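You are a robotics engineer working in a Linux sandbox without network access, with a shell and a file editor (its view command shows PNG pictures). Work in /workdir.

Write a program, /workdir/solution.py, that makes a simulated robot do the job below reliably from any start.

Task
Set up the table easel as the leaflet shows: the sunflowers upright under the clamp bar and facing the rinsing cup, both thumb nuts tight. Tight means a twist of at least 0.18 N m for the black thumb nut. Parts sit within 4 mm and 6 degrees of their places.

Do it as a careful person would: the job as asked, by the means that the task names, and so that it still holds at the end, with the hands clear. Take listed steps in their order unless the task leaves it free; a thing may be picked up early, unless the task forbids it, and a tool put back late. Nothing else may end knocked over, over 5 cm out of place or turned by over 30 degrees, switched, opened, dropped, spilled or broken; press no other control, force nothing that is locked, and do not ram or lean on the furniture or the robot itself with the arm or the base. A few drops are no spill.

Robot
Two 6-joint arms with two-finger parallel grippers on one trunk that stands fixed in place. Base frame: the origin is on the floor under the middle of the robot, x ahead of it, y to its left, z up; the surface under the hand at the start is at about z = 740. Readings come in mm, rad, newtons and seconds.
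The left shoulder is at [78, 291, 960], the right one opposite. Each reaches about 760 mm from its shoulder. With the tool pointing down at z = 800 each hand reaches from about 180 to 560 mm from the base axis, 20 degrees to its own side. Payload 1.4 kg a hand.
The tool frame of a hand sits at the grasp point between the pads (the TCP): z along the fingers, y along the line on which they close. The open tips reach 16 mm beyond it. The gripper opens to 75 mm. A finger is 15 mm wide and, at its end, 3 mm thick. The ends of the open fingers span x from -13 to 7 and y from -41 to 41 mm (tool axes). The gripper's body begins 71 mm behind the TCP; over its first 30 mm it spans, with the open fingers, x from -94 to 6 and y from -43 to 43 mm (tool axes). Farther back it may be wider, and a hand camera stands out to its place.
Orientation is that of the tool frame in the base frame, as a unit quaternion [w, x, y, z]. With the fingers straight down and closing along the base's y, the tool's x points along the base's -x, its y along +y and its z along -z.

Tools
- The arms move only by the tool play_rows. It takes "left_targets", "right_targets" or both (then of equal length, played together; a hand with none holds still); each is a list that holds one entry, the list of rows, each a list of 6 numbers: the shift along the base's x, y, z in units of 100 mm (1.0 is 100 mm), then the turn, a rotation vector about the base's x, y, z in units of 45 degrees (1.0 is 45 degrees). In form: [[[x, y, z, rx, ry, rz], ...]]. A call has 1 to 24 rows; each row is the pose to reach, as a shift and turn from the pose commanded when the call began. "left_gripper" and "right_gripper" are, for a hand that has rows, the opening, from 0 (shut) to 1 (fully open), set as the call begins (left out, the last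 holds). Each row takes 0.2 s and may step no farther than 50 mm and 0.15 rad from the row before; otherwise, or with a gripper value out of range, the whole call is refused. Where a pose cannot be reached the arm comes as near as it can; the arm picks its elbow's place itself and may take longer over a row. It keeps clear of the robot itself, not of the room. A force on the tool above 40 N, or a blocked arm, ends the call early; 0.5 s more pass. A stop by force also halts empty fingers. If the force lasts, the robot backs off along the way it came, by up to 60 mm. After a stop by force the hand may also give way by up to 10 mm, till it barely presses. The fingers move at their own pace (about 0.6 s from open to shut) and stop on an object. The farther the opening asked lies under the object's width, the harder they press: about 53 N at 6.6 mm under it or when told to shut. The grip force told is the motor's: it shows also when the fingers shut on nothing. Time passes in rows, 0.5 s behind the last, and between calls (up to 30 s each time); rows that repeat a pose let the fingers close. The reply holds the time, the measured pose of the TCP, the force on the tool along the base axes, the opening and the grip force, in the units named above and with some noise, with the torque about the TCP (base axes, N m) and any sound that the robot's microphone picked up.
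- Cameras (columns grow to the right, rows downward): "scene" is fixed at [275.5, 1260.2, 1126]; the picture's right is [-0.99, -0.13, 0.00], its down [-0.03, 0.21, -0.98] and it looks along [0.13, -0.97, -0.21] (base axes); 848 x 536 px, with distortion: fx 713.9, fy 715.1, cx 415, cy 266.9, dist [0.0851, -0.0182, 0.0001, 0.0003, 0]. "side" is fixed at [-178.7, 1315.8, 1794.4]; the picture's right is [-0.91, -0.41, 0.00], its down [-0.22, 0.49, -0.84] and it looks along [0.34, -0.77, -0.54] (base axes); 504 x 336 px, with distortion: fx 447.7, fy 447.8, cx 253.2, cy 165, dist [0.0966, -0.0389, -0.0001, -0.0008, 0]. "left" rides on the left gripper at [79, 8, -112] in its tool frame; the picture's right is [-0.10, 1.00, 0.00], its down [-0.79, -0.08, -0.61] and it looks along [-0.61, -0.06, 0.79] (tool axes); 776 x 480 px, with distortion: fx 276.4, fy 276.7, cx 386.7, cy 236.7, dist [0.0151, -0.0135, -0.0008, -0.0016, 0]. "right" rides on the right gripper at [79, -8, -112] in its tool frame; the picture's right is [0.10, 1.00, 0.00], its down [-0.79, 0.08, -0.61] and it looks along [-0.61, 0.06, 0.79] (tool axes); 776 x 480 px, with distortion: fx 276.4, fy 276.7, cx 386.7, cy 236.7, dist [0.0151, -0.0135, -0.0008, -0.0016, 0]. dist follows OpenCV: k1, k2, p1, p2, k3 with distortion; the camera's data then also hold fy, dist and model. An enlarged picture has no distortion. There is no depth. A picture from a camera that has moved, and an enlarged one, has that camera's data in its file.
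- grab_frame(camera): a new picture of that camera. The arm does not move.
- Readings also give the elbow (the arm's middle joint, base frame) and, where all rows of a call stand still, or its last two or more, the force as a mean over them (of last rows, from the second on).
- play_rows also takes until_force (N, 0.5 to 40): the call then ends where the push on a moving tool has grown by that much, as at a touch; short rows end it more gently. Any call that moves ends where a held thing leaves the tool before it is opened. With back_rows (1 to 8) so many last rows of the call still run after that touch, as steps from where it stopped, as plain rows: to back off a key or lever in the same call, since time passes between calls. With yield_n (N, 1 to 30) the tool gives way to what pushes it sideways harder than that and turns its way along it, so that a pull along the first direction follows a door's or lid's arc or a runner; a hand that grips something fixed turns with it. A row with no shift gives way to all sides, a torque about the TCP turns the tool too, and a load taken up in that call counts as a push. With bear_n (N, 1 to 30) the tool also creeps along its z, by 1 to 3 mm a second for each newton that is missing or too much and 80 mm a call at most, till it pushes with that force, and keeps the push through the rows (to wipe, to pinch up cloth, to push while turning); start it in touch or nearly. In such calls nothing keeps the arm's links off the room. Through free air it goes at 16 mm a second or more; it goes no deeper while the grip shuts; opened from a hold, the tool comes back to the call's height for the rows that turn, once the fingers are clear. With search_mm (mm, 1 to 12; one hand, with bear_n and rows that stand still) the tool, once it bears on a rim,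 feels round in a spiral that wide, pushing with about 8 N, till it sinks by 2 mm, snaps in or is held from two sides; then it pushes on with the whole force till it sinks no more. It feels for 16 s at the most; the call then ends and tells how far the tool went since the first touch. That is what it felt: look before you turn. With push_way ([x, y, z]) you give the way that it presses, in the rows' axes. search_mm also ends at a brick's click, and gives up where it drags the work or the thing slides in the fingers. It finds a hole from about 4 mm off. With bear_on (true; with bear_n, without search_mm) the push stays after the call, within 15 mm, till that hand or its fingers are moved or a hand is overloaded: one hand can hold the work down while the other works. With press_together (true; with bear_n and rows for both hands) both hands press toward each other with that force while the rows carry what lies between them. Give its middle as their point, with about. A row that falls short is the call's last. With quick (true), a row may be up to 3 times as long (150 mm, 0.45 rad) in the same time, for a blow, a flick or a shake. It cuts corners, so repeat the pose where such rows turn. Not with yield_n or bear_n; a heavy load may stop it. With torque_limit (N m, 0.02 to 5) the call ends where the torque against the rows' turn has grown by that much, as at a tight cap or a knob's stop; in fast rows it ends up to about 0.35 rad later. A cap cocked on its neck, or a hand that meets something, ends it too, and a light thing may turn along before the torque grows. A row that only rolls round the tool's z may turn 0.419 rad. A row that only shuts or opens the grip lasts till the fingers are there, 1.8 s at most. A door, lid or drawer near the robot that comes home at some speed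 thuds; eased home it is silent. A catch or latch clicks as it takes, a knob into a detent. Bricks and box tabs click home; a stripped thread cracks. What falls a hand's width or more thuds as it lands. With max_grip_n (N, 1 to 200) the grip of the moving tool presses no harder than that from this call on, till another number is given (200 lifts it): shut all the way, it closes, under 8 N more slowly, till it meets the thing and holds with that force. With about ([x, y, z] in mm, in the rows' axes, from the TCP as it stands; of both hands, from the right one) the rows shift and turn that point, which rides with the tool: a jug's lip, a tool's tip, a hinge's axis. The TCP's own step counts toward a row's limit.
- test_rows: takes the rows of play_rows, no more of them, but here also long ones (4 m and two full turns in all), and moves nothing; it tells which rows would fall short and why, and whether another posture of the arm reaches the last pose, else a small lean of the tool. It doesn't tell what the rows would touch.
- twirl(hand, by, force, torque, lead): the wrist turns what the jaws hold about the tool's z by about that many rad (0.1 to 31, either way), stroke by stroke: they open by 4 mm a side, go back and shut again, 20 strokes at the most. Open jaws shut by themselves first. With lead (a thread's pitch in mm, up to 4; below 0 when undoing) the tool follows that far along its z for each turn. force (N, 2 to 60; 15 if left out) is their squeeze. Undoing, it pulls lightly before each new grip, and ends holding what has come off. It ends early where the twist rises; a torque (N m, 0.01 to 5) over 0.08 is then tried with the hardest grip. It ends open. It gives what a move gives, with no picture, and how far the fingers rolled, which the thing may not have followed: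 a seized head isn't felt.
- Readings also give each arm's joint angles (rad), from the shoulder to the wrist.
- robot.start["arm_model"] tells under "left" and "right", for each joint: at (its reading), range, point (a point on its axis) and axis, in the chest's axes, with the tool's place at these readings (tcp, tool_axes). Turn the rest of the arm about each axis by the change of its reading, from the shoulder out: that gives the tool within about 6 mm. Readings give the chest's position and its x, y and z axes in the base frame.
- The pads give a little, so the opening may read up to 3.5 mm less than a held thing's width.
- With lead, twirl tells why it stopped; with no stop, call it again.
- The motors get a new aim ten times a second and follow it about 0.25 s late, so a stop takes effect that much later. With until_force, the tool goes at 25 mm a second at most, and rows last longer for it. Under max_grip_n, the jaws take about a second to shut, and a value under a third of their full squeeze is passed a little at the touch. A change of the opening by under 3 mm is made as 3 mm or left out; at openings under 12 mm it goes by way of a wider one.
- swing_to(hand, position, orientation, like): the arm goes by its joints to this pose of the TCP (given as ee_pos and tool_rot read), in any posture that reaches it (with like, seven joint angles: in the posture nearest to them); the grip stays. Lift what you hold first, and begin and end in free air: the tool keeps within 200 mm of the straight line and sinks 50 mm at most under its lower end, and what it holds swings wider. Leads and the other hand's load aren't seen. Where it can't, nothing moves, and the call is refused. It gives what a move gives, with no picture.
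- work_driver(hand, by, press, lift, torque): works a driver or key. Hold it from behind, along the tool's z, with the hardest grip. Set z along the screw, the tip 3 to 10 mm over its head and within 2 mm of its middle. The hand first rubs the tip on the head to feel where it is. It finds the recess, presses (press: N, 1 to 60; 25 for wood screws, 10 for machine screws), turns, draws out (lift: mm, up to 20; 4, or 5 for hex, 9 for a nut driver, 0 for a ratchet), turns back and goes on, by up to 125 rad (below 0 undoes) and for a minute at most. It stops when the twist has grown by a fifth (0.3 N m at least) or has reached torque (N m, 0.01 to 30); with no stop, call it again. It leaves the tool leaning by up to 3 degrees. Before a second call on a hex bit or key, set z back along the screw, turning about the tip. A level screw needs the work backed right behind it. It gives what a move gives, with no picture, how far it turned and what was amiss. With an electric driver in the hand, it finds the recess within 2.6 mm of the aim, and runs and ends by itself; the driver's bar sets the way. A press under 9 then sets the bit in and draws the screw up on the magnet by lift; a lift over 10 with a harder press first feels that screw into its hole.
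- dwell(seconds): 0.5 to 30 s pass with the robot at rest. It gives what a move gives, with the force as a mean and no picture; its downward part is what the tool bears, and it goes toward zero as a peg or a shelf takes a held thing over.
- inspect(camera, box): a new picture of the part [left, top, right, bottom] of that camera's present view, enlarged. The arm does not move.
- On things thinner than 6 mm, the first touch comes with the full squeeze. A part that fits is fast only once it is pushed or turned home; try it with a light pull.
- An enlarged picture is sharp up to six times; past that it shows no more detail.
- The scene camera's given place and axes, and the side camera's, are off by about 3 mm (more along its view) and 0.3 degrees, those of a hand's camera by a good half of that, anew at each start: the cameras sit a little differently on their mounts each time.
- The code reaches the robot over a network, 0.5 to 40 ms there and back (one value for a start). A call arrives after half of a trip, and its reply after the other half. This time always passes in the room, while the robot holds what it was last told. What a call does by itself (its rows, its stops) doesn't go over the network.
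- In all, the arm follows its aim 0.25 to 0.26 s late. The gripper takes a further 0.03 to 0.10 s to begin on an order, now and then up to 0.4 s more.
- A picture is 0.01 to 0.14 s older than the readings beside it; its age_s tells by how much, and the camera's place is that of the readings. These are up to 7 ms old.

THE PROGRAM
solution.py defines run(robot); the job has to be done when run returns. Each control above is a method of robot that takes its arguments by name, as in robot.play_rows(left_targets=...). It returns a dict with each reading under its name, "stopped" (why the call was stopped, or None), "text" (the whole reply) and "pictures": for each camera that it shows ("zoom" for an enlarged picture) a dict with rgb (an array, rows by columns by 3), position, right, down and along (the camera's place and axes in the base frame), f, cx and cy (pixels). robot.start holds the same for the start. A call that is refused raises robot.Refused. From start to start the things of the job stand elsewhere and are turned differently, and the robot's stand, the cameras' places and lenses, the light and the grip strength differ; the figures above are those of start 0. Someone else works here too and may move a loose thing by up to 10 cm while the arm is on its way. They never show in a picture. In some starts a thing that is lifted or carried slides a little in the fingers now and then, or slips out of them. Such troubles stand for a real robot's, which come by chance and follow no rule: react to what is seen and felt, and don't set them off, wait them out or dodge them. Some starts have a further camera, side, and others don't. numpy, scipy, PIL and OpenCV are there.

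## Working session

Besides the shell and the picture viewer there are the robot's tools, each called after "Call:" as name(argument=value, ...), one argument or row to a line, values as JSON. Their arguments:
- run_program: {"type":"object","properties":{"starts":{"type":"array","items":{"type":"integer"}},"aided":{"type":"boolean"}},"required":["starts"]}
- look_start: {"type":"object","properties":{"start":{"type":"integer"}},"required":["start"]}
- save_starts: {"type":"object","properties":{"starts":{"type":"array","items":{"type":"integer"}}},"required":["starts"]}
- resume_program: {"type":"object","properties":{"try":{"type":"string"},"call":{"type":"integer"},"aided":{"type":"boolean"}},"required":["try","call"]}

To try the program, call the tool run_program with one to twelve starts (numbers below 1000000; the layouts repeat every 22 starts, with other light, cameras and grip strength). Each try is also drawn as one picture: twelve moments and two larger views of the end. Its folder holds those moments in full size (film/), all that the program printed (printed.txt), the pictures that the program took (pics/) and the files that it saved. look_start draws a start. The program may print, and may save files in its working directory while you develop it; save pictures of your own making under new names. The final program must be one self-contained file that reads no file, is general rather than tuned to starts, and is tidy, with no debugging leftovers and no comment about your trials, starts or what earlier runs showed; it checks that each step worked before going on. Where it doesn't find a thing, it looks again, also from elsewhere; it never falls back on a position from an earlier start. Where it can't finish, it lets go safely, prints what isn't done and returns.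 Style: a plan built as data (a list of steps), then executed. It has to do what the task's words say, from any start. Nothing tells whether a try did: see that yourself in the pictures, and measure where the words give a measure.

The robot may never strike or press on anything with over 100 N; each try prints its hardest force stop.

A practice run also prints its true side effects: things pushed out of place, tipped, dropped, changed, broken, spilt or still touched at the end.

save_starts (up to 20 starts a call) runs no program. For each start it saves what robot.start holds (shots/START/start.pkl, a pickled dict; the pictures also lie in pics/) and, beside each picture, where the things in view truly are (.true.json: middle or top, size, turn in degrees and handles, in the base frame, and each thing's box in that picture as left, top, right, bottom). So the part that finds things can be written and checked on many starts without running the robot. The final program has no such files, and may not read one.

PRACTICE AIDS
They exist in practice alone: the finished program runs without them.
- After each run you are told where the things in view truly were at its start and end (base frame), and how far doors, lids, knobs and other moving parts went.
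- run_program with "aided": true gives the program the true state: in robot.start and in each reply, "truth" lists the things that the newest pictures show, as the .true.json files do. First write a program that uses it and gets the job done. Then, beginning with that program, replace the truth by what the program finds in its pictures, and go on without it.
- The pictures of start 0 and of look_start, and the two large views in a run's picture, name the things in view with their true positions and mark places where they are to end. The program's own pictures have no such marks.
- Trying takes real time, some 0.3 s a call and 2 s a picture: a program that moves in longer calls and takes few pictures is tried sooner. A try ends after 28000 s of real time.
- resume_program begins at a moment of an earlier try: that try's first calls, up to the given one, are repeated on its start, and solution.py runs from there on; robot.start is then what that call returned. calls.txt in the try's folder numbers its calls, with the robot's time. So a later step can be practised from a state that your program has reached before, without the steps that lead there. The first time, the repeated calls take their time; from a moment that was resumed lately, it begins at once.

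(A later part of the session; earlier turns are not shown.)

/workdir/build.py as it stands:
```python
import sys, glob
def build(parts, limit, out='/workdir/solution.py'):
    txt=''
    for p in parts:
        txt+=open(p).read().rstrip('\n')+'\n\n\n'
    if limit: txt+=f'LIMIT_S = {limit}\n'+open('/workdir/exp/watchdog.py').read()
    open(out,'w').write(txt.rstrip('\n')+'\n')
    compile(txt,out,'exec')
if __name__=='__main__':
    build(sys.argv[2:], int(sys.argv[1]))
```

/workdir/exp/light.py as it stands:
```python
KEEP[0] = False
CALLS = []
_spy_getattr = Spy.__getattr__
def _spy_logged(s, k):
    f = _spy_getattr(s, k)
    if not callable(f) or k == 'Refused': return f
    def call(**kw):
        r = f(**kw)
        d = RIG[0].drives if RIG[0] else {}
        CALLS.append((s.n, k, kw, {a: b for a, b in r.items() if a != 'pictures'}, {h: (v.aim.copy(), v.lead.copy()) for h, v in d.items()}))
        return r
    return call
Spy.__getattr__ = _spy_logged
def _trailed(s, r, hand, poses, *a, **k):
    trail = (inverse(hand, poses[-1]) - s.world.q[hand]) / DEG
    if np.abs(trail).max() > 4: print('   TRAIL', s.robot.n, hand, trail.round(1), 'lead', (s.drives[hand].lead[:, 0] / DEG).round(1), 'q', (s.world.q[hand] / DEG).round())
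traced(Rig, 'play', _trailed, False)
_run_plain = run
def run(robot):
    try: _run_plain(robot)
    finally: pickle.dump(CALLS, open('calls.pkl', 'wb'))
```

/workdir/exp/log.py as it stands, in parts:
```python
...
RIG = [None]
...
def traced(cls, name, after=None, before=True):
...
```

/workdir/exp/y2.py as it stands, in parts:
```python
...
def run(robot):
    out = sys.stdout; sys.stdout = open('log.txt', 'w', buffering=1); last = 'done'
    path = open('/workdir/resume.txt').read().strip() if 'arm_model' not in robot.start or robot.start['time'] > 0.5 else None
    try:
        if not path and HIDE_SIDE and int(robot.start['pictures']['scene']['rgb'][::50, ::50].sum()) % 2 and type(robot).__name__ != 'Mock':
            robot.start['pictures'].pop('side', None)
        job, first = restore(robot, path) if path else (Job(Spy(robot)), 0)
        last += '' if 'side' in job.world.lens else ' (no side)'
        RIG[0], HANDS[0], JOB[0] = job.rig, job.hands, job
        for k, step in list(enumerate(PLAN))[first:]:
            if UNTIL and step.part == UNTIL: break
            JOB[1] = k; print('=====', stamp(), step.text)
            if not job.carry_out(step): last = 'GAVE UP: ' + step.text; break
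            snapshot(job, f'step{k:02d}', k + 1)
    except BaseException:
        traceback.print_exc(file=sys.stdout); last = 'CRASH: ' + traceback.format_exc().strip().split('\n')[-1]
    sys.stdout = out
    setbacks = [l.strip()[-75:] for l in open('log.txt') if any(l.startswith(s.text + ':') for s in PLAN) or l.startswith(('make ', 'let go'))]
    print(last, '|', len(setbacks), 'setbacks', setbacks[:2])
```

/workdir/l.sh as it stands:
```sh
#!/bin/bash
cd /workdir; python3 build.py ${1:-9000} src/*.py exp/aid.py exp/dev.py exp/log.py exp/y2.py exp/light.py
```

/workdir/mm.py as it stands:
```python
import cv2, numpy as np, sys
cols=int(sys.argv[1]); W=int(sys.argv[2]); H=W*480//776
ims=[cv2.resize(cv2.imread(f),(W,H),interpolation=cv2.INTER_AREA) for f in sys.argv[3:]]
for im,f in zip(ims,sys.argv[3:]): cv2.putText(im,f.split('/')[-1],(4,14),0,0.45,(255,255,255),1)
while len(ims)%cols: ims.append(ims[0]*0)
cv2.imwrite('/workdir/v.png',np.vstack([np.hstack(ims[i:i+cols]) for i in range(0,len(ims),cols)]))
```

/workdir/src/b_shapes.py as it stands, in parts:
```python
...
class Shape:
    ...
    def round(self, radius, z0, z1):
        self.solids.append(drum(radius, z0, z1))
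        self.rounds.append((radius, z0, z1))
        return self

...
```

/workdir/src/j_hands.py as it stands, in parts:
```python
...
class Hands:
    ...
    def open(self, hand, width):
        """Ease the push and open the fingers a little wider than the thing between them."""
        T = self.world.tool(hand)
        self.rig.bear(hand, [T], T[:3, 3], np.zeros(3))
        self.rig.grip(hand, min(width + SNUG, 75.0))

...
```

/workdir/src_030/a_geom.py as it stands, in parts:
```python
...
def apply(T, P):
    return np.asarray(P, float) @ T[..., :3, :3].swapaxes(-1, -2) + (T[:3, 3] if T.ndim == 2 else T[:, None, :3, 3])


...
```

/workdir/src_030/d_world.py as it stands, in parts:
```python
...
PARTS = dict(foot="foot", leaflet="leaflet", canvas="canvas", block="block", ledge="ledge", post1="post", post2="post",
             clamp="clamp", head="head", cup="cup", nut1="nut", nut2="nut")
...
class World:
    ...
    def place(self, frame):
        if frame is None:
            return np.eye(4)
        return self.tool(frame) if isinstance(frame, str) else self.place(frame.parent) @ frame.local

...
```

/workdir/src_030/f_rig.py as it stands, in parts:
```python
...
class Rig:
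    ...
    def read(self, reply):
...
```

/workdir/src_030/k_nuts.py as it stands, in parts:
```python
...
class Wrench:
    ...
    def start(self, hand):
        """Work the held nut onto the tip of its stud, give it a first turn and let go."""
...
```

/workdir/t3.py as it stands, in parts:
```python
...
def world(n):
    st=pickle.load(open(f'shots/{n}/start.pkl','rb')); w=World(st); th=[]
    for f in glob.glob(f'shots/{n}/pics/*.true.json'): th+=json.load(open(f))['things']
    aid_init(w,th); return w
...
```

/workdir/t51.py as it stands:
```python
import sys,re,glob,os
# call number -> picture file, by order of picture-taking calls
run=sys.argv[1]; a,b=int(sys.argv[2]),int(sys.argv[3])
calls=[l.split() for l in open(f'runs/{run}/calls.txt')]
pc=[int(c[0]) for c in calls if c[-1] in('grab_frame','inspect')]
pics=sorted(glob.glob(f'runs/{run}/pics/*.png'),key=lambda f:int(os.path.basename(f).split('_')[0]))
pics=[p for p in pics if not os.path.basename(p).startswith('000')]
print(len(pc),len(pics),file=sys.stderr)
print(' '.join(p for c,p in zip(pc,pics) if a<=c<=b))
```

```bash
cd /workdir; python3 - <<'E'
s=open('exp/y2.py').read()
s=s.replace("""    path = open('/workdir/resume.txt').read().strip() if 'arm_model' not in robot.start or robot.start['time'] > 0.5 else None
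""","""    path, UNTIL = None, None
    if 'arm_model' not in robot.start or robot.start['time'] > 0.5:
        path, _, UNTIL = min((l.split() for l in open('/workdir/resume.txt') if l.strip()), key=lambda l: abs(float(l[1]) - robot.start['time']))
""")
open('exp/y2.py','w').write(s)
E
cat > resume.txt <<'E'
/workdir/runs/030_start101/step09.pkl+nut1 453 nut2
/workdir/runs/030_start109/step05.pkl+ledge 288 canvas
/workdir/runs/030_start111/step07.pkl 542 head
E
cat >> exp/light.py <<'E'
def _truth(name):
    kind = dict(post='upright', ledge='ledge', clamp='clamp', head='head bar', nut='thumb nut', cup='cup', canvas='canvas').get(PARTS[name], name)
    return [(t['centre'], t.get('yaw'), t.get('tilt')) for t in RIG[0].robot.truth if kind in t['name']]
def _adopted(s, r, p, *a):
    T = s.world.place(p); print(f'   ADOPT {p.name} {apply(T, p.shape.middle).round()} x {T[:3, 0]} up {T[:3, 2]} TRUTH {_truth(p.name) if RIG[0].robot.truth else ""}')
traced(Finder, 'adopt', _adopted, False)
E
./l.sh 11000; sed -n 422p runs/030_start101/calls.txt; sed -n 239p runs/030_start109/calls.txt
```

```text
422 453.1 s play_rows
239 287.7 s play_rows
```

Call:
resume_program(
  try="030_start109",
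  call=239,
  aided=true,
)

```text
start 109: the program ran to its end; ended at 416 s after 118 calls; force stops 0; side effects: none; picture: runs/031_start109/film.png
truly, at the start (base frame, mm): easel foot middle [483.0, -152.0, 760.0], turned 118.0 degrees; easel upright middle [517.0, 23.0, 747.0], turned -88.0 degrees; easel upright middle [449.0, 85.0, 747.0], turned -90.0 degrees; easel ledge middle [304.0, -456.0, 753.0], turned -87.0 degrees; sunflower canvas middle [571.0, -423.0, 811.0], turned -130.0 degrees; dark clamp bar middle [424.0, -426.0, 749.0], turned -82.0 degrees; easel head bar middle [517.0, 186.0, 747.0], turned -177.0 degrees; rinsing cup middle [655.0, 281.0, 765.0], turned 35.0 degrees; black thumb nut middle [342.0, 299.0, 747.0], turned -44.0 degrees; black thumb nut middle [587.0, 136.0, 747.0], turned 63.0 degrees; black rim ring middle [370.0, 700.0, 748.0], turned -90.0 degrees; canvas block middle [571.0, -423.0, 749.0], turned -130.0 degrees
truly, at the end (base frame, mm): easel foot middle [458.0, -104.0, 760.0], turned 146.0 degrees; easel upright middle [494.0, -158.0, 874.0], turned -34.0 degrees; easel upright middle [395.0, -91.0, 874.0], turned -34.0 degrees; easel ledge middle [451.0, -116.0, 819.0], turned 146.0 degrees; sunflower canvas middle [571.0, -423.0, 811.0], turned -130.0 degrees; dark clamp bar middle [424.0, -426.0, 749.0], turned -82.0 degrees; easel head bar middle [517.0, 186.0, 747.0], turned -177.0 degrees; rinsing cup middle [655.0, 281.0, 765.0], turned 35.0 degrees; black thumb nut middle [342.0, 299.0, 747.0], turned -44.0 degrees; black thumb nut middle [587.0, 136.0, 747.0], turned 63.0 degrees; leaflet middle [791.0, -135.0, 873.0], turned -89.0 degrees; canvas block middle [571.0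, -423.0, 749.0], turned -130.0 degrees
done | 1 setbacks ['slide the ledge down the uprights: the ledge slipped out of the fingers']
```

```bash
cd /workdir; grep -vE "^     (see|bear|settle)" runs/031_start109/log.txt | cut -c1-230 | head -70
```

```text
===== [194 288s 193r] slide the ledge down the uprights
   ADOPT ledge [ 358. -280.  762.] x [-0.18  0.98 -0.  ] up [-0.38 -0.06  0.92] TRUTH [([349.0, -285.0, 761.0], 100.0, 23)]
   scanned: foot[464,-98,760]147 leaflet[797,-129,872]-89 canvas[580,-417,811]-129 block[580,-417,749]-129 ledge[357,-281,762]100 post1[501,-153,873]145 post2[400,-86,873]147 clamp[432,-420,749]-82 head[521,192,747]3 cup[659,288,7
[199 288s 204r] grasp ledge <right pad [  0. -11.  23.] z [ 0.3  0.  -1. ] tilt 0 s -2.0>
[199 288s 204r] park left
     grip 0 -> 49.5 55.3N t 313.6
   shut 49.5 55.3
   inhand [0.35 0.06 0.12] [0.05 0.26 0.46] foot [ 450.19 -119.24] 146.6 h -25.4 d [  0.46 195.64] r [-20.21   8.43 -4
[213 315s 218r] put_down right ([319. 122. 740.] 80)
   inhand [0.28 0.06 0.47] [-0.02  0.27  0.46] foot [ 450.12 -119.19] 146.6 h -21.0 d [ 238.8  -134.58] r [ -1.69  -0.23 
[222 331s 230r] release right None
     grip 64 -> 64.4 0.2N t 332.2
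[227 334s 233r] grasp ledge <left pad [ 86. -11.  15.] z [-0.7  0.  -0.7] tilt 0 s -1.3>
[227 334s 233r] park right
     grip 0 -> 49.8 54.5N t 354.1
   shut 49.8 54.5
  [238] play_rows stopped: stopped in row 5 (left hand): the held thing left the tool; the commanded pose is now the measured one
   STOPPED stopped in row 5 (left hand): the held thing left the tool; the commanded pose is now the measured one | aim [  -2.   23.  125.   40.  -47. -100.] is [  -1.   24.  125.   40.  -47. -100.] raw [0.019, 0.419, 0.0, 2.178, 
     grip 64 -> 64.0 0.0N t 357.4
[239 357s 247r] lose ledge
slide the ledge down the uprights: the ledge slipped out of the fingers
[239 357s 247r] recover 0
   ADOPT ledge [328. 121. 753.] x [ 0.18  0.98 -0.  ] up [0. 0. 1.] TRUTH [([324.0, 116.0, 753.0], 80.0, 0)]
   scanned: foot[464,-98,760]147 leaflet[797,-129,872]-89 canvas[580,-417,811]-129 block[580,-417,749]-129 ledge[328,121,753]80 post1[501,-153,873]146 post2[400,-86,873]147 clamp[432,-420,749]-82 head[521,192,747]3 cup[659,288,765
[244 357s 255r] grasp ledge <left pad [ 86. -11.  15.] z [-0.7  0.  -0.7] tilt 0 s -1.3>
     grip 0 -> 49.8 55.3N t 366.3
   shut 49.8 55.3
   inhand [0.62 0.05 0.85] [0.11 0.03 0.19] foot [ 450.1  -119.09] 146.6 h -28.0 d [ 245.88 -127.81] r [ -0.48  -0.31 
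[254 368s 262r] bring left
[257 375s 269r] station right ledge arr(3, 6)
   inhand [0.76 0.09 0.89] [0.11 0.08 0.13] foot [ 450.19 -119.73] 146.5 h 221.0 d [5.8  1.76] r [-0.08 -2.06 -0.27] F
## saved over_ledge at call 262
[262 378s 275r] align left ledge 196.60 2.50
   inhand [0.67 0.1  0.82] [ 0.14 -0.    0.16] foot [ 450.01 -119.55] 146.5 h 202.9 d [0.87 0.41] r [-0.1  -0.2   0.12] F
[267 379s 278r] sink left ledge 199.60 10.00
[268 381s 279r] sink left ledge 191.60 2.50
[270 383s 280r] align left ledge 174.00 0.50
   inhand [0.81 0.12 0.83] [0.16 0.06 0.16] foot [ 449.96 -119.72] 146.5 h 179.3 d [ 0.35 -1.42] r [-0.15 -0.06  0.32]
[279 387s 286r] sink left ledge 177.00 10.00
[279 387s 286r] sink left ledge 169.00 2.50
[282 390s 289r] sink left ledge 0 10.00
[306 412s 317r] release left foot
     grip 64 -> 63.7 0.0N t 414.1
   SEATED ledge [0.53 1.18] [-0.78  0.15 66.04] rot [ 1.18 -0.04 -0.01] sd [0.11 0.11 0.1 ] [0.13 0.09 0.06]
## saved step06 at call 312
```

Call:
resume_program(
  try="030_start111",
  call=430,
  aided=true,
)

```text
start 111: the program ran to its end; ended at 589 s after 63 calls; force stops 0; side effects: none; picture: runs/032_start111/film.png
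truly, at the start (base frame, mm): easel foot middle [450.0, -96.0, 760.0], turned 176.0 degrees; easel upright middle [411.0, 91.0, 747.0], turned -73.0 degrees; easel upright middle [411.0, 197.0, 747.0], turned -87.0 degrees; easel ledge middle [688.0, -363.0, 753.0], turned -62.0 degrees; sunflower canvas middle [538.0, -328.0, 811.0], turned -93.0 degrees; dark clamp bar middle [421.0, -351.0, 749.0], turned -119.0 degrees; easel head bar middle [527.0, 380.0, 747.0], turned -60.0 degrees; rinsing cup middle [598.0, 200.0, 765.0], turned 103.0 degrees; black thumb nut middle [317.0, 276.0, 747.0], turned 73.0 degrees; black thumb nut middle [639.0, -1.0, 747.0], turned -106.0 degrees; canvas block middle [538.0, -328.0, 749.0], turned -93.0 degrees
truly, at the end (base frame, mm): easel foot middle [347.0, -95.0, 760.0], turned -90.0 degrees; easel upright middle [370.0, -155.0, 874.0], turned -90.0 degrees; easel upright middle [371.0, -35.0, 874.0], turned -90.0 degrees; easel ledge middle [360.0, -95.0, 819.0], turned -90.0 degrees; sunflower canvas middle [348.0, -94.0, 882.0], turned -90.0 degrees; dark clamp bar middle [358.0, -95.0, 949.0], turned -90.0 degrees; easel head bar middle [527.0, 380.0, 747.0], turned -60.0 degrees; rinsing cup middle [598.0, 200.0, 765.0], turned 103.0 degrees; black thumb nut middle [317.0, 276.0, 747.0], turned 73.0 degrees; black thumb nut middle [639.0, -1.0, 747.0], turned -106.0 degrees; canvas block middle [533.0, -328.0, 749.0], turned -91.0 degrees
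done | 1 setbacks [' clamp bar onto the canvas: the right arm stopped: it fell short of its aim']
```

Call:
resume_program(
  try="030_start101",
  call=422,
  aided=true,
)

```text
start 101: the program ran to its end; ended at 802 s after 258 calls; force stops 0; side effects: none; picture: runs/033_start101/film.png
truly, at the start (base frame, mm): easel foot middle [440.0, -172.0, 760.0], turned -106.0 degrees; easel upright middle [416.0, 15.0, 747.0], turned -84.0 degrees; easel upright middle [448.0, 120.0, 747.0], turned -96.0 degrees; easel ledge middle [295.0, -470.0, 753.0], turned 83.0 degrees; sunflower canvas middle [505.0, -478.0, 811.0], turned -93.0 degrees; dark clamp bar middle [397.0, -436.0, 749.0], turned -76.0 degrees; easel head bar middle [491.0, 199.0, 747.0], turned -170.0 degrees; rinsing cup middle [609.0, 11.0, 765.0], turned 79.0 degrees; black thumb nut middle [362.0, 246.0, 747.0], turned -34.0 degrees; black thumb nut middle [257.0, 285.0, 747.0], turned -3.0 degrees; black rim ring middle [320.0, 700.0, 748.0], turned -90.0 degrees; leaflet middle [705.0, -290.0, 873.0], turned -90.0 degrees
truly, at the end (base frame, mm): easel foot middle [449.0, -219.0, 760.0], turned -32.0 degrees; easel upright middle [512.0, -231.0, 874.0], turned -32.0 degrees; easel upright middle [411.0, -167.0, 873.0], turned -32.0 degrees; easel ledge middle [456.0, -208.0, 819.0], turned -32.0 degrees; sunflower canvas middle [450.0, -217.0, 883.0], turned -32.0 degrees; dark clamp bar middle [455.0, -209.0, 949.0], turned -32.0 degrees; easel head bar middle [461.0, -199.0, 987.0], turned 148.0 degrees; rinsing cup middle [609.0, 11.0, 765.0], turned 79.0 degrees; black thumb nut middle [410.0, -167.0, 1001.0], turned 55.0 degrees; black thumb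 nut middle [257.0, 285.0, 747.0], turned -3.0 degrees; leaflet middle [705.0, -290.0, 873.0], turned -90.0 degrees; canvas block middle [504.0, -478.0, 749.0], turned -93.0 degrees
done | 0 setbacks []
```

```bash
cd /workdir; grep -vE "^     (see|bear|settle)" runs/032_start111/log.txt | cut -c1-200 | head -24; echo; grep -vE "^     (bear|settle|TURN)" runs/033_start101/log.txt | cut -c1-200 | head -64
```

```text
===== [424 535s 343r] slide the clamp bar onto the canvas
[424 535s 343r] grasp clamp <right pad [  0. -12.  14.] z [-0.6  0.  -0.8] tilt 0 s -0.6>
   STOPPED it fell short of its aim | aim [24. 22. 67. 79. 20. 62.] is [-20.  37. 100.  36.  37.  76.] raw [-0.354, 0.644, 0.0, 1.742, 0.623, 0.929, -1.325] poses 3 | time: 544.7 left_ee_pos: [279.4, 
   TRAIL 425 right [ 44.8 -15.4 -32.8  43.8 -16.5 -14.2] lead [0. 0. 0. 0. 0. 0.] q [-20.  37. 100.  36.  37.  76.]
slide the clamp bar onto the canvas: the right arm stopped: it fell short of its aim
[425 545s 345r] recover 0
   ADOPT clamp [ 384. -434.  749.] x [-0.48 -0.88  0.  ] up [0. 0. 1.] TRUTH [([381.0, -430.0, 749.0], -119.0, 0)]
   scanned: foot[349,-98,760]-90 leaflet[816,-26,872]-91 canvas[351,-98,882]-90 block[541,-332,749]-93 ledge[363,-98,819]-90 post1[373,-37,873]-90 post2[373,-158,873]-91 clamp[384,-433,749]-118 head[5
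[430 545s 349r] grasp clamp <right pad [-25. -12.  14.] z [-0.6  0.  -0.8] tilt 0 s -0.6>
     grip 0 -> 51.4 59.9N t 552.0
   shut 51.4 59.9
   inhand [ 0.29 -0.09  0.23] [ 0.45 -0.22  0.19] foot [374.39 -97.97] -90.1 h -162.3 d [342.37  21.47] r [  0.23   0.19 -
[441 554s 356r] bring right
[443 559s 360r] station left clamp arr(3, 6)
   inhand [0.77 0.05 0.15] [ 0.2  -3.68 -0.04] foot [374.66 -97.38] -90.2 h 90.1 d [-0.85  0.87] r [-0.75  3.33  0.62] 
## saved over_clamp at call 448
[448 562s 365r] align right clamp 62.40 2.50
   inhand [0.75 0.07 0.14] [ 0.18 -3.68 -0.09] foot [374.46 -97.73] -90.2 h 68.9 d [-0.74 -0.17] r [-0.12 -0.16 -0.02] 
[453 563s 368r] sink right clamp 65.40 10.00
[454 564s 368r] sink right clamp 57.40 2.50
[457 568s 372r] align right clamp 39.80 0.50
   inhand [0.81 0.09 0.5 ] [ 0.15 -5.6  -0.16] foot [374.49 -97.72] -90.2 h 44.4 d [-0.36 -0.47] r [-0.23  1.8   0.25] 
[463 570s 377r] sink right clamp 42.80 10.00
[464 571s 378r] sink right clamp 34.80 2.50

===== [404 453s 350r] tighten the first thumb nut
     see 408 left 
     see 408 right cup:0.62
     see 408 scene foot:0.93 post1:0.81 post2:0.88 ledge:0.79 block:0.95 clamp:0.99 head:0.95 leaflet:0.63 canvas:0.98
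     see 408 side foot:0.58 post1:0.46 post2:0.56 ledge:0.52 block:0.33 clamp:0.48 head:0.75 leaflet:0.79 canvas:0.91 cup:0.69
   ADOPT nut1 [368. 192. 747.] x [1. 0. 0.] up [ 0. -0. -1.] TRUTH [([365.0, 187.0, 747.0], -83.0, 180), ([257.0, 285.0, 747.0], -3.0, 0)]
     see 409 left 
     see 409 right 
     see 409 scene nut1:0.60
     see 409 side nut1:0.62
   scanned: foot[452,-215,760]-32 leaflet[706,-285,872]-90 canvas[454,-214,883]-32 block[508,-475,749]-93 ledge[460,-204,819]-32 post1[414,-164,874]-32 post2[516,-227,874]-32 clamp[458,-207,949]-32 he
[409 453s 357r] grasp nut1 <left pad [-1. -2. -1.] z [0.2 0.6 0.8] tilt 0 s -1.3>
     see 411 left nut1:0.91
     see 412 scene nut1:0.91
     see 414 left nut1:0.84
     grip 0 -> 26.6 28.4N t 466.6
   shut 26.6 28.4
     see 421 left nut1:0.86
     see 422 scene nut1:0.91
   inhand [ 1.27  0.06 -0.92] [0.15 0.95 0.08] foot [ 465.21 -194.02] -31.8 h -203.3 d [-225.39  277.92] r [171.78  49.9 
[422 468s 367r] put_down left ([ 300. -323.  754.] 180)
[422 468s 367r] park right
     see 429 left block:0.92 nut1:0.93
     see 430 scene foot:0.82 nut1:0.58
     see 430 scene foot:0.82 nut1:0.94
     see 430 left nut1:0.79
     DOUBT 430 nut1 0.93/70 -> 0.94/81 True moved 9.0
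   inhand [ 0.96  0.1  -0.51] [0.05 2.22 0.  ] foot [ 465.18 -194.04] -31.8 h -192.4 d [ -12.36 -204.43] r [ -30.12  108.
[436 492s 390r] release left None
     grip 42 -> 41.7 0.1N t 494.6
     see 440 left nut1:0.87
     see 441 scene foot:0.99 nut1:0.89
[441 496s 394r] grasp nut1 <right pad [ 0.  0. 14.] z [ 0.   0.8 -0.6] tilt 0 s -1.1>
[441 496s 394r] park left
     see 446 right nut1:0.99
     see 447 scene nut1:0.87
     see 449 right foot:1.00 nut1:0.86
     grip 0 -> 26.3 28.2N t 514.0
   shut 26.3 28.2
     see 455 right foot:1.00 nut1:1.00
   inhand [1.61 0.02 1.18] [ 0.15  0.57 -0.12] foot [ 466.11 -194.2 ] -31.8 h -196.2 d [ -14.28 -198.55] r [ -31.45  108.
[455 516s 407r] bring right
[458 526s 417r] station left nut1 arr(5, 6)
     see 460 scene post1:0.90 head:1.00 nut1:0.94
     see 461 left foot:0.65 post1:0.97 post2:0.68 ledge:0.54 clamp:0.87 head:0.97 leaflet:0.82 canvas:0.72 nut1:0.79
     see 462 right post1:0.93 post2:0.96 clamp:0.72 head:0.98 leaflet:1.00 cup:0.92 nut1:0.95
     see 463 side post1:0.81 clamp:0.90 head:0.93 nut1:0.82
   inhand [0.98 0.18 2.77] [ 0.14  0.52 -0.12] foot [ 465.66 -194.23] -32.8 h 46.5 d [4.56 6.08] r [ 0.22 -0.25  0.87] F 
## saved over_nut1 at call 463
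[463 531s 424r] start right
[463 531s 424r] align right nut1 8.60 0.50
     see 465 scene post1:0.83 clamp:0.98 head:1.00 nut1:1.00
     see 466 left post1:0.92 post2:0.92 ledge:0.88 block:1.00 clamp:0.94 head:0.99 leaflet:0.20 canvas:0.74 nut1:0.77
     see 467 right post1:0.96 post2:0.90 clamp:0.86 head:0.94 leaflet:0.52 canvas:0.63 cup:0.81 nut1:0.89
     see 468 side clamp:0.94 head:1.00 canvas:0.93 nut1:0.87
   inhand [0.84 0.22 2.92] [ 0.09  0.69 -0.08] foot [ 465.96 -193.7 ] -32.4 h 15.2 d [ 0.94 -1.2 ] r [-0.34 -0.08  0.11] 
[472 536s 431r] sink right nut1 6.90 2.50
     see 475 scene post1:1.00 clamp:1.00 head:1.00 nut1:0.97
     see 476 left post1:0.95 post2:0.98 ledge:1.00 block:1.00 clamp:0.90 head:0.97 leaflet:0.20 canvas:0.77 nut1:1.00
     see 477 right post1:0.96 post2:0.96 clamp:0.79 head:0.90 leaflet:0.59 canvas:0.85 cup:0.89 nut1:0.98
     see 478 side post2:0.84 clamp:0.96 head:1.00 canvas:0.94 nut1:0.78
   inhand [0.89 0.24 3.  ] [ 0.06  1.08 -0.06] foot [ 465.7  -193.22] -32.0 h 6.1 d [-0.27  0.04] r [-0.31  0.41 -0.29] F
     see 480 scene post1:1.00 clamp:1.00 head:0.99 nut1:0.92
     see 481 left post1:0.92 post2:0.92 block:0.96 clamp:0.91 head:0.98 leaflet:0.20 canvas:0.81 nut1:1.00
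```

```bash
cd /workdir; sed -n 850,868p runs/030_start104/log.txt | cut -c1-200; python3 mm.py 3 500 $(python3 t51.py 030_start104 714 719)
```

```text
   inhand [-0.13  0.09 -0.3 ] [ 0.1  -0.26 -0.06] foot [404.89  24.15] -73.4 h -223.1 d [-245.77  313.01] r [-0.96  2.12 7
[710 769s 1141r] bring left
   DROP nut2 at [650. 241. 871.] up [-0.03 -0.01  1.  ]
     grip 0 -> 0.0 37.1N t 774.8
     grip 42 -> 41.5 0.0N t 775.7
[714 776s 1146r] lose nut2
tighten the second thumb nut: the nut slipped out of the fingers
[714 776s 1146r] recover 0
     see 718 left leaflet:1.00
     see 718 right post1:0.87 post2:0.57 clamp:0.91 head:1.00 canvas:1.00 cup:0.60 nut1:0.66
     see 718 scene foot:0.89 post1:0.91 ledge:0.88 block:0.96 clamp:0.94 head:0.73 leaflet:0.60 canvas:0.77 cup:0.80 nut1:0.63
     see 718 side foot:0.45 post2:0.62 ledge:0.51 block:0.55 clamp:0.34 head:0.55 leaflet:0.83 canvas:0.27 cup:0.62 nut1:0.62
     see 719 left nut2:0.28
     see 719 right 
     see 719 scene nut2:0.63
     see 719 side nut2:0.31
   scanned: foot[380,17,760]-73 leaflet[681,-200,872]-89 canvas[381,18,883]-74 block[478,-356,749]-101 ledge[393,21,819]-73 post1[385,82,873]-72 post2[419,-33,873]-73 clamp[390,21,949]-74 head[400,24,
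   FOUND nut2 [783. 316. 748.] x [ 1.   -0.   -0.01] up [ 0.01 -0.01  1.  ] TRUTH [([656.0, 240.0, 870.0], 114.0, 2), ([389.0, 81.0, 1001.0], 17.0, 0)]
   FOUND nut2 [783. 316. 748.] x [ 1.   -0.   -0.01] up [ 0.01 -0.01  1.  ] TRUTH [([656.0, 240.0, 870.0], 114.0, 2), ([389.0, 81.0, 1001.0], 17.0, 0)]276 276
```

View /workdir/v.png

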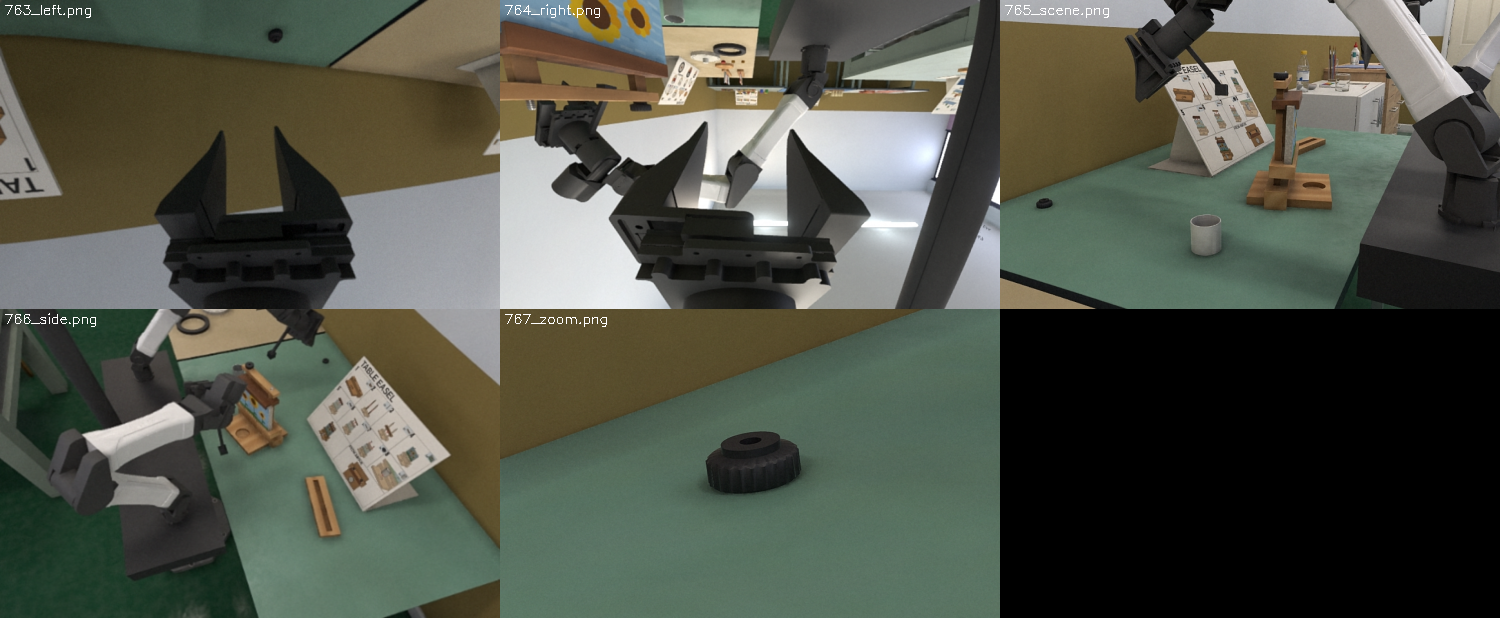

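```bash
cd /workdir; for d in runs/02[4-8]_* runs/030_*; do f=$d/log.txt; [ -f $f ] || f=$d/printed.txt; grep -hE "^(find|stand|lay|put|slide|tighten|set|take|make|let go)[^:]*: " $f | sort -u | sed "s|^|${d#runs/} |"; done | grep -v "slipped out" | cut -c1-170
```

```text
024_start28 slide the ledge down the uprights: the ledge is not where it was expected
024_start29 slide the clamp bar onto the canvas: the clamp is not where it was expected
024_start30 slide the ledge down the uprights: found no way to take the ledge to its place
024_start30 slide the ledge down the uprights: the ledge is not where it was expected
024_start31 stand the foot within reach: the foot is not where it was expected
024_start34 stand the foot within reach: the foot is not where it was expected
024_start35 set the rinsing cup in its recess: the cup is not where it was expected
025_start30 slide the ledge down the uprights: the canvas has been moved
026_start37 stand the easel within reach: the right arm stopped: stopped in row 2 (right hand): the force on the tool passed its limit at 40 N (the readings are from afte
026_start38 tighten the first thumb nut: the right arm stopped: it fell short of its aim
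026_start39 put the head bar on the studs: the head has moved
026_start40 stand the foot within reach: the foot is not where it was expected
026_start41 put the head bar on the studs: found no way to take the head to its place
026_start42 stand the canvas in the ledge: the clamp has been moved
026_start42 tighten the second thumb nut: the nut does not go on its stud
026_start43 slide the clamp bar onto the canvas: the left arm stopped: it fell short of its aim
026_start43 tighten the first thumb nut: the fingers did not get hold of the nut
026_start43 tighten the first thumb nut: the right arm stopped: it fell short of its aim
026_start44 put the head bar on the studs: the head is not where it was expected
026_start44 tighten the first thumb nut: the nut does not go on its stud
026_start45 put the first upright into the foot: the post is not where it was expected
026_start45 tighten the first thumb nut: the left arm stopped: it fell short of its aim
026_start45 tighten the first thumb nut: the nut does not go on its stud
026_start46 set the rinsing cup in its recess: found no way to take the cup to its place
028_start38 put the first upright into the foot: the post is not where it was expected
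028_start38 tighten the first thumb nut: the nut does not go on its stud
028_start44 slide the ledge down the uprights: the ledge is not where it was expected
030_start100 put the first upright into the foot: the cup has been moved
030_start101 tighten the first thumb nut: the fingers did not get hold of the nut
030_start101 tighten the first thumb nut: the nut does not get tight
030_start102 tighten the first thumb nut: the nut does not go on its stud
030_start102 tighten the second thumb nut: the nut does not go on its stud
030_start103 tighten the first thumb nut: found no way to take the nut to its place
030_start104 put the first upright into the foot: the post is not where it was expected
030_start104 tighten the second thumb nut: found no way to take the nut to its place
030_start106 slide the clamp bar onto the canvas: the clamp is not where it was expected
030_start106 tighten the second thumb nut: cannot find the nut
030_start106 tighten the second thumb nut: the nut is not where it was expected
030_start107 slide the clamp bar onto the canvas: the clamp is not where it was expected
030_start108 tighten the second thumb nut: the fingers did not get hold of the nut
030_start108 tighten the second thumb nut: the nut does not get tight
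030_start109 slide the ledge down the uprights: found no way to take the ledge to its place
030_start110 tighten the second thumb nut: cannot find the nut
030_start111 slide the clamp bar onto the canvas: the clamp is not where it was expected
030_start111 slide the ledge down the uprights: found no way to take the ledge to its place
```

```bash
cd /workdir; cat src/f_rig.py; sed -n 75,130p src/e_space.py
```

```text
# ---------------------------------------------------------------- moving and looking

ROW_SHIFT, ROW_TURN, ROWS = 49.0, 0.147, 24
FRICTION = np.array([0.2, 0.75, 0.65, 0.55, 0.5, 0.4]) * DEG
FLEX, ASTRAY = 0.08, 9.0 * DEG
STIFFNESS = np.array([70.0, 70.0, 60.0, 18.0, 22.0, 14.0]) * 1000


class Setback(Exception):
    """Something did not work out."""


class Drive:
    """Keeps, for one arm, the commanded pose and how far each joint trails its command."""

    def __init__(self, hand, q):
        self.hand, self.aim = hand, forward(hand, q)
        self.way, self.strain = np.zeros(6), np.zeros(6)
        self.lead = np.column_stack([np.zeros(6), FRICTION])
        self.spread = np.array([np.diag([0.5 * DEG, 0.2 * DEG]) ** 2] * 6)

    def command(self, path, strain):
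        """The commanded poses that drag the joints along a path, and strain them so much besides."""
        path = np.vstack([path[0], path[1:] + strain])
        if slack(path).min() < min(slack(path[0]), 0.0) - 0.02:
            raise Setback(f"the {self.hand} arm cannot reach so far")
        commands, last, self.strain = [], path[0].copy(), strain
        for q in path[1:]:
            moving = np.abs(q - last) > 0.02 * DEG
            self.way[moving], last[moving] = np.sign(q - last)[moving], q[moving]
            commands.append(q + self.lead[:, 0] + self.way * self.lead[:, 1])
        return forward(self.hand, np.clip(commands, Q_LOW + 0.002, Q_HIGH - 0.002))

    def astray(self, q):
        return np.abs(inverse(self.hand, self.aim) - self.strain - q).max() > ASTRAY

    def learn(self, before, q):
        trail, travel = inverse(self.hand, self.aim) - q, min(np.linalg.norm(q - before), 1.0)
        for k in np.flatnonzero(self.way):
            self.spread[k] += np.diag([0.3 * DEG, 0.1 * DEG]) ** 2 * (travel + 0.03)
            h = np.array([1.0, self.way[k]])
            gain = self.spread[k] @ h / (h @ self.spread[k] @ h + (0.18 * DEG) ** 2)
            self.lead[k] += gain * (trail[k] - h @ self.lead[k])
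            self.spread[k] -= np.outer(gain, h @ self.spread[k])
        self.lead[:, 1] = np.clip(self.lead[:, 1], 0.5 * FRICTION, 2.0 * FRICTION)

    def reset(self, q):
        """After a stop the command is only known to lie near the arm."""
        self.aim, self.way, self.strain = forward(self.hand, q), np.zeros(6), np.zeros(6)
        self.lead[:, 0] = 0.0
        self.spread[:, 0, 0] += (0.7 * DEG) ** 2


class Rig:
    """The robot's controls, in terms of postures and true poses."""

    def __init__(self, robot, world):
        self.robot, self.world, self.reply = robot, world, robot.start
        self.drives = {hand: Drive(hand, world.q[hand]) for hand in SIDE}

    def read(self, reply):
        self.reply = reply
        for hand in SIDE:
            q = joints_of(hand, reply[hand + "_joint angles"])
            points, axes, T = chain(hand, q)
            J = np.cross(axes, T[:3, 3] - points).T
            miss = reply[hand + "_ee_pos"] - T[:3, 3]
            self.world.moved(hand, q + J.T @ np.linalg.solve(J @ J.T + 4000 * np.eye(3), miss))
            self.world.opening[hand] = reply[hand + "_width"]
        return reply.get("stopped")

    def play(self, hand, poses, opening=None, **options):
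        """Send commanded poses as rows; tells why the robot stopped early, if it did."""
        drive, steps = self.drives[hand], []
        for A, B in zip([drive.aim, *poses], poses):
            d, r = gap(A, B)
            n = int(max(np.linalg.norm(d) / ROW_SHIFT, np.linalg.norm(r) / ROW_TURN)) + 1
            steps += [between(A, B, k / n) for k in range(1, n + 1)]
        self.world.flexed(hand, np.zeros(6))
        if opening is not None:
            options[hand + "_gripper"] = float(np.clip(opening / 75.0, 0.0, 1.0))
        for first in range(0, len(steps), ROWS):
            moves = [gap(drive.aim, T) for T in steps[first:first + ROWS]]
            rows = [np.r_[d / 100, r / (45 * DEG)].tolist() for d, r in moves]
            try:
                stopped = self.read(self.robot.play_rows(**{hand + "_targets": [rows]}, **options))
            except self.robot.Refused as refusal:
                raise Setback(f"a move was refused: {refusal}") from None
            drive.aim = steps[first:first + ROWS][-1]
            if not stopped and drive.astray(self.world.q[hand]):
                stopped = "it fell short of its aim"
            if stopped:
                drive.reset(self.world.q[hand])
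                return stopped
        return None

    def follow(self, hand, postures, pace=1.0, **options):
        """Move through the postures, at a share of the top speed and gently at both ends."""
        drive, before = self.drives[hand], self.world.q[hand]
        corners = [before, *postures]
        fine = np.vstack([before] + [np.linspace(a, b, int(np.abs(b - a).max() / 0.02) + 2)[1:]
                                     for a, b in zip(corners, corners[1:])])
        T = forward(hand, fine)
        turns = np.arccos(np.clip(((T[1:, :3, :3] * T[:-1, :3, :3]).sum((1, 2)) - 1) / 2, -1, 1))
        shifts = np.linalg.norm(np.diff(T[:, :3, 3], axis=0), axis=1)
        length = np.r_[0.0, np.cumsum(np.maximum(shifts / 42.0, turns / 0.125) + 1e-9)] / pace
        count = int(length[-1] + 1.9) if length[-1] > 0.3 else 1
        speeds = np.minimum(np.minimum(np.arange(count) + 1.0, count - np.arange(count) - 0.4) / 2, 1.0)
        times = np.r_[0.0, np.cumsum(speeds)] / speeds.sum() * length[-1]
        path = np.column_stack([np.interp(times, length, column) for column in fine.T])
        stopped = self.play(hand, drive.command(path, np.zeros(6)), **options)
        if not stopped:
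            drive.learn(before, self.world.q[hand])
        return stopped

    def slide(self, hand, *targets, pace=0.6, **options):
        """Move the tool on straight lines through true poses."""
        poses = []
        for A, B in zip([self.world.tool(hand), *targets], targets):
            d, r = gap(A, B)
            n = int(max(np.linalg.norm(d) / 12.0, np.linalg.norm(r) / 0.06)) + 1
            poses += [between(A, B, k / n) for k in range(1, n + 1)]
        return self.follow(hand, self.world.joints(hand, np.array(poses)), pace, **options)

    def settle(self, hand, T, point, shift=0.4, turn=0.4, tries=5):
        """Bring the tool to a pose, with a point that is fixed to it within `shift` mm; tells how far off it is."""
        for attempt in range(tries + 1):
            now = self.world.tool(hand)
            miss = apply(now @ inv(T), point) - point
            off = max(np.linalg.norm(miss * (1, 1, 0.4)), np.linalg.norm(gap(now, T)[1]) / DEG * shift / turn)
            if off < shift or attempt == tries or self.slide(hand, T, pace=0.3):
                return off

    def bear(self, hand, poses, point, force, **options):
        """Move through true poses in touch with something, pushing at a point with a force besides."""
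        points, axes, _ = chain(hand, self.world.q[hand])
        strain = np.cross(axes, point - points) @ force / STIFFNESS
        path = np.vstack([self.world.q[hand], self.world.joints(hand, np.array(poses))])
        stopped = self.play(hand, self.drives[hand].command(path, strain), **options)
        self.world.flexed(hand, FLEX * (self.world.q[hand] - path[-1] - strain))
        return stopped

    def grip(self, hand, opening, rows=1, **options):
        return self.play(hand, [self.drives[hand].aim] * rows, opening, **options)

    def picture(self, camera, box=None):
        if box is None:
            picture = self.robot.grab_frame(camera=camera)["pictures"][camera]
        else:
            picture = self.robot.inspect(camera=camera, box=box)["pictures"]["zoom"]
        return View(picture)
            q = np.linspace(a, b, int(span(b - a) / 0.06) + 3)
            need = np.minimum((tight + 35.0 * span(q[:, None] - ends)).min(1), CRUISE)
            for first in range(1, len(q), 5):
                some = slice(first, first + 5)
                blocked = (self.clearance(q[some]) < need[some]) | (slack(q[some]) < narrow)
                if blocked.any():
                    return q[:first + blocked.argmax()], False
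            return q, True

        def grow(tree, target):
            """A tree holds ways from one end; lengthen the one that ends nearest to the target."""
            way = tree[span(np.array([way[-1] for way in tree]) - target).argmin()]
            q, arrived = free(way[-1], target)
            tree += [way + [posture] for posture in q[1:][::-1][0 if arrived else 1::5][::-1]]
            return way + [target] if arrived else None

        if free(start, goal)[1]:
            return [start, goal]
        trees = [[[start]], [[goal]]]
        for k in range(tries):
            tree, count = trees[k % 2], len(trees[k % 2])
            grow(tree, self.near(tree[DICE.integers(count)][-1]))
            rest = len(tree) > count and grow(trees[1 - k % 2], tree[-1][-1])
            if rest:
                way = tree[-1] + rest[-2::-1]
                return straightened(way[::-1] if k % 2 else way, lambda a, b: free(a, b)[1])
        return None

    def near(self, q):
        """A posture to try from q: by the joints, or with the tool shifted (mostly up and back) and swung round."""
        if DICE.random() < 0.35:
            return np.clip(q + DICE.normal(0, 0.6, 6) / JOINT_COST, Q_LOW, Q_HIGH)
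        T = forward(self.hand, q)
        shift = DICE.normal(50 * EZ - 40 * T[:3, 2], 70) * DICE.uniform(0.4, 1.6)
        return inverse(self.hand, shifted(turned(T, DICE.normal(0, 0.5) * DICE.random() * EZ, T[:3, 3]), shift))


def span(step):
    return np.linalg.norm(step * JOINT_COST, axis=-1)


def straightened(way, free):
    """The way without needless corners, and with those that stay drawn in."""
    for _ in range(3):
        short, done = [way[0]], 0
        for k in range(1, len(way)):
            if k > done:
                done = next((j for j in range(len(way) - 1, k, -1) if free(short[-1], way[j])), k)
                short.append(way[done])
        way = short
        for k in range(1, len(way) - 1):
            corner = way[k] + DICE.uniform(0.2, 0.5) * ((way[k - 1] + way[k + 1]) / 2 - way[k])
            if free(way[k - 1], corner) and free(corner, way[k + 1]):
                way[k] = corner
    return way
```

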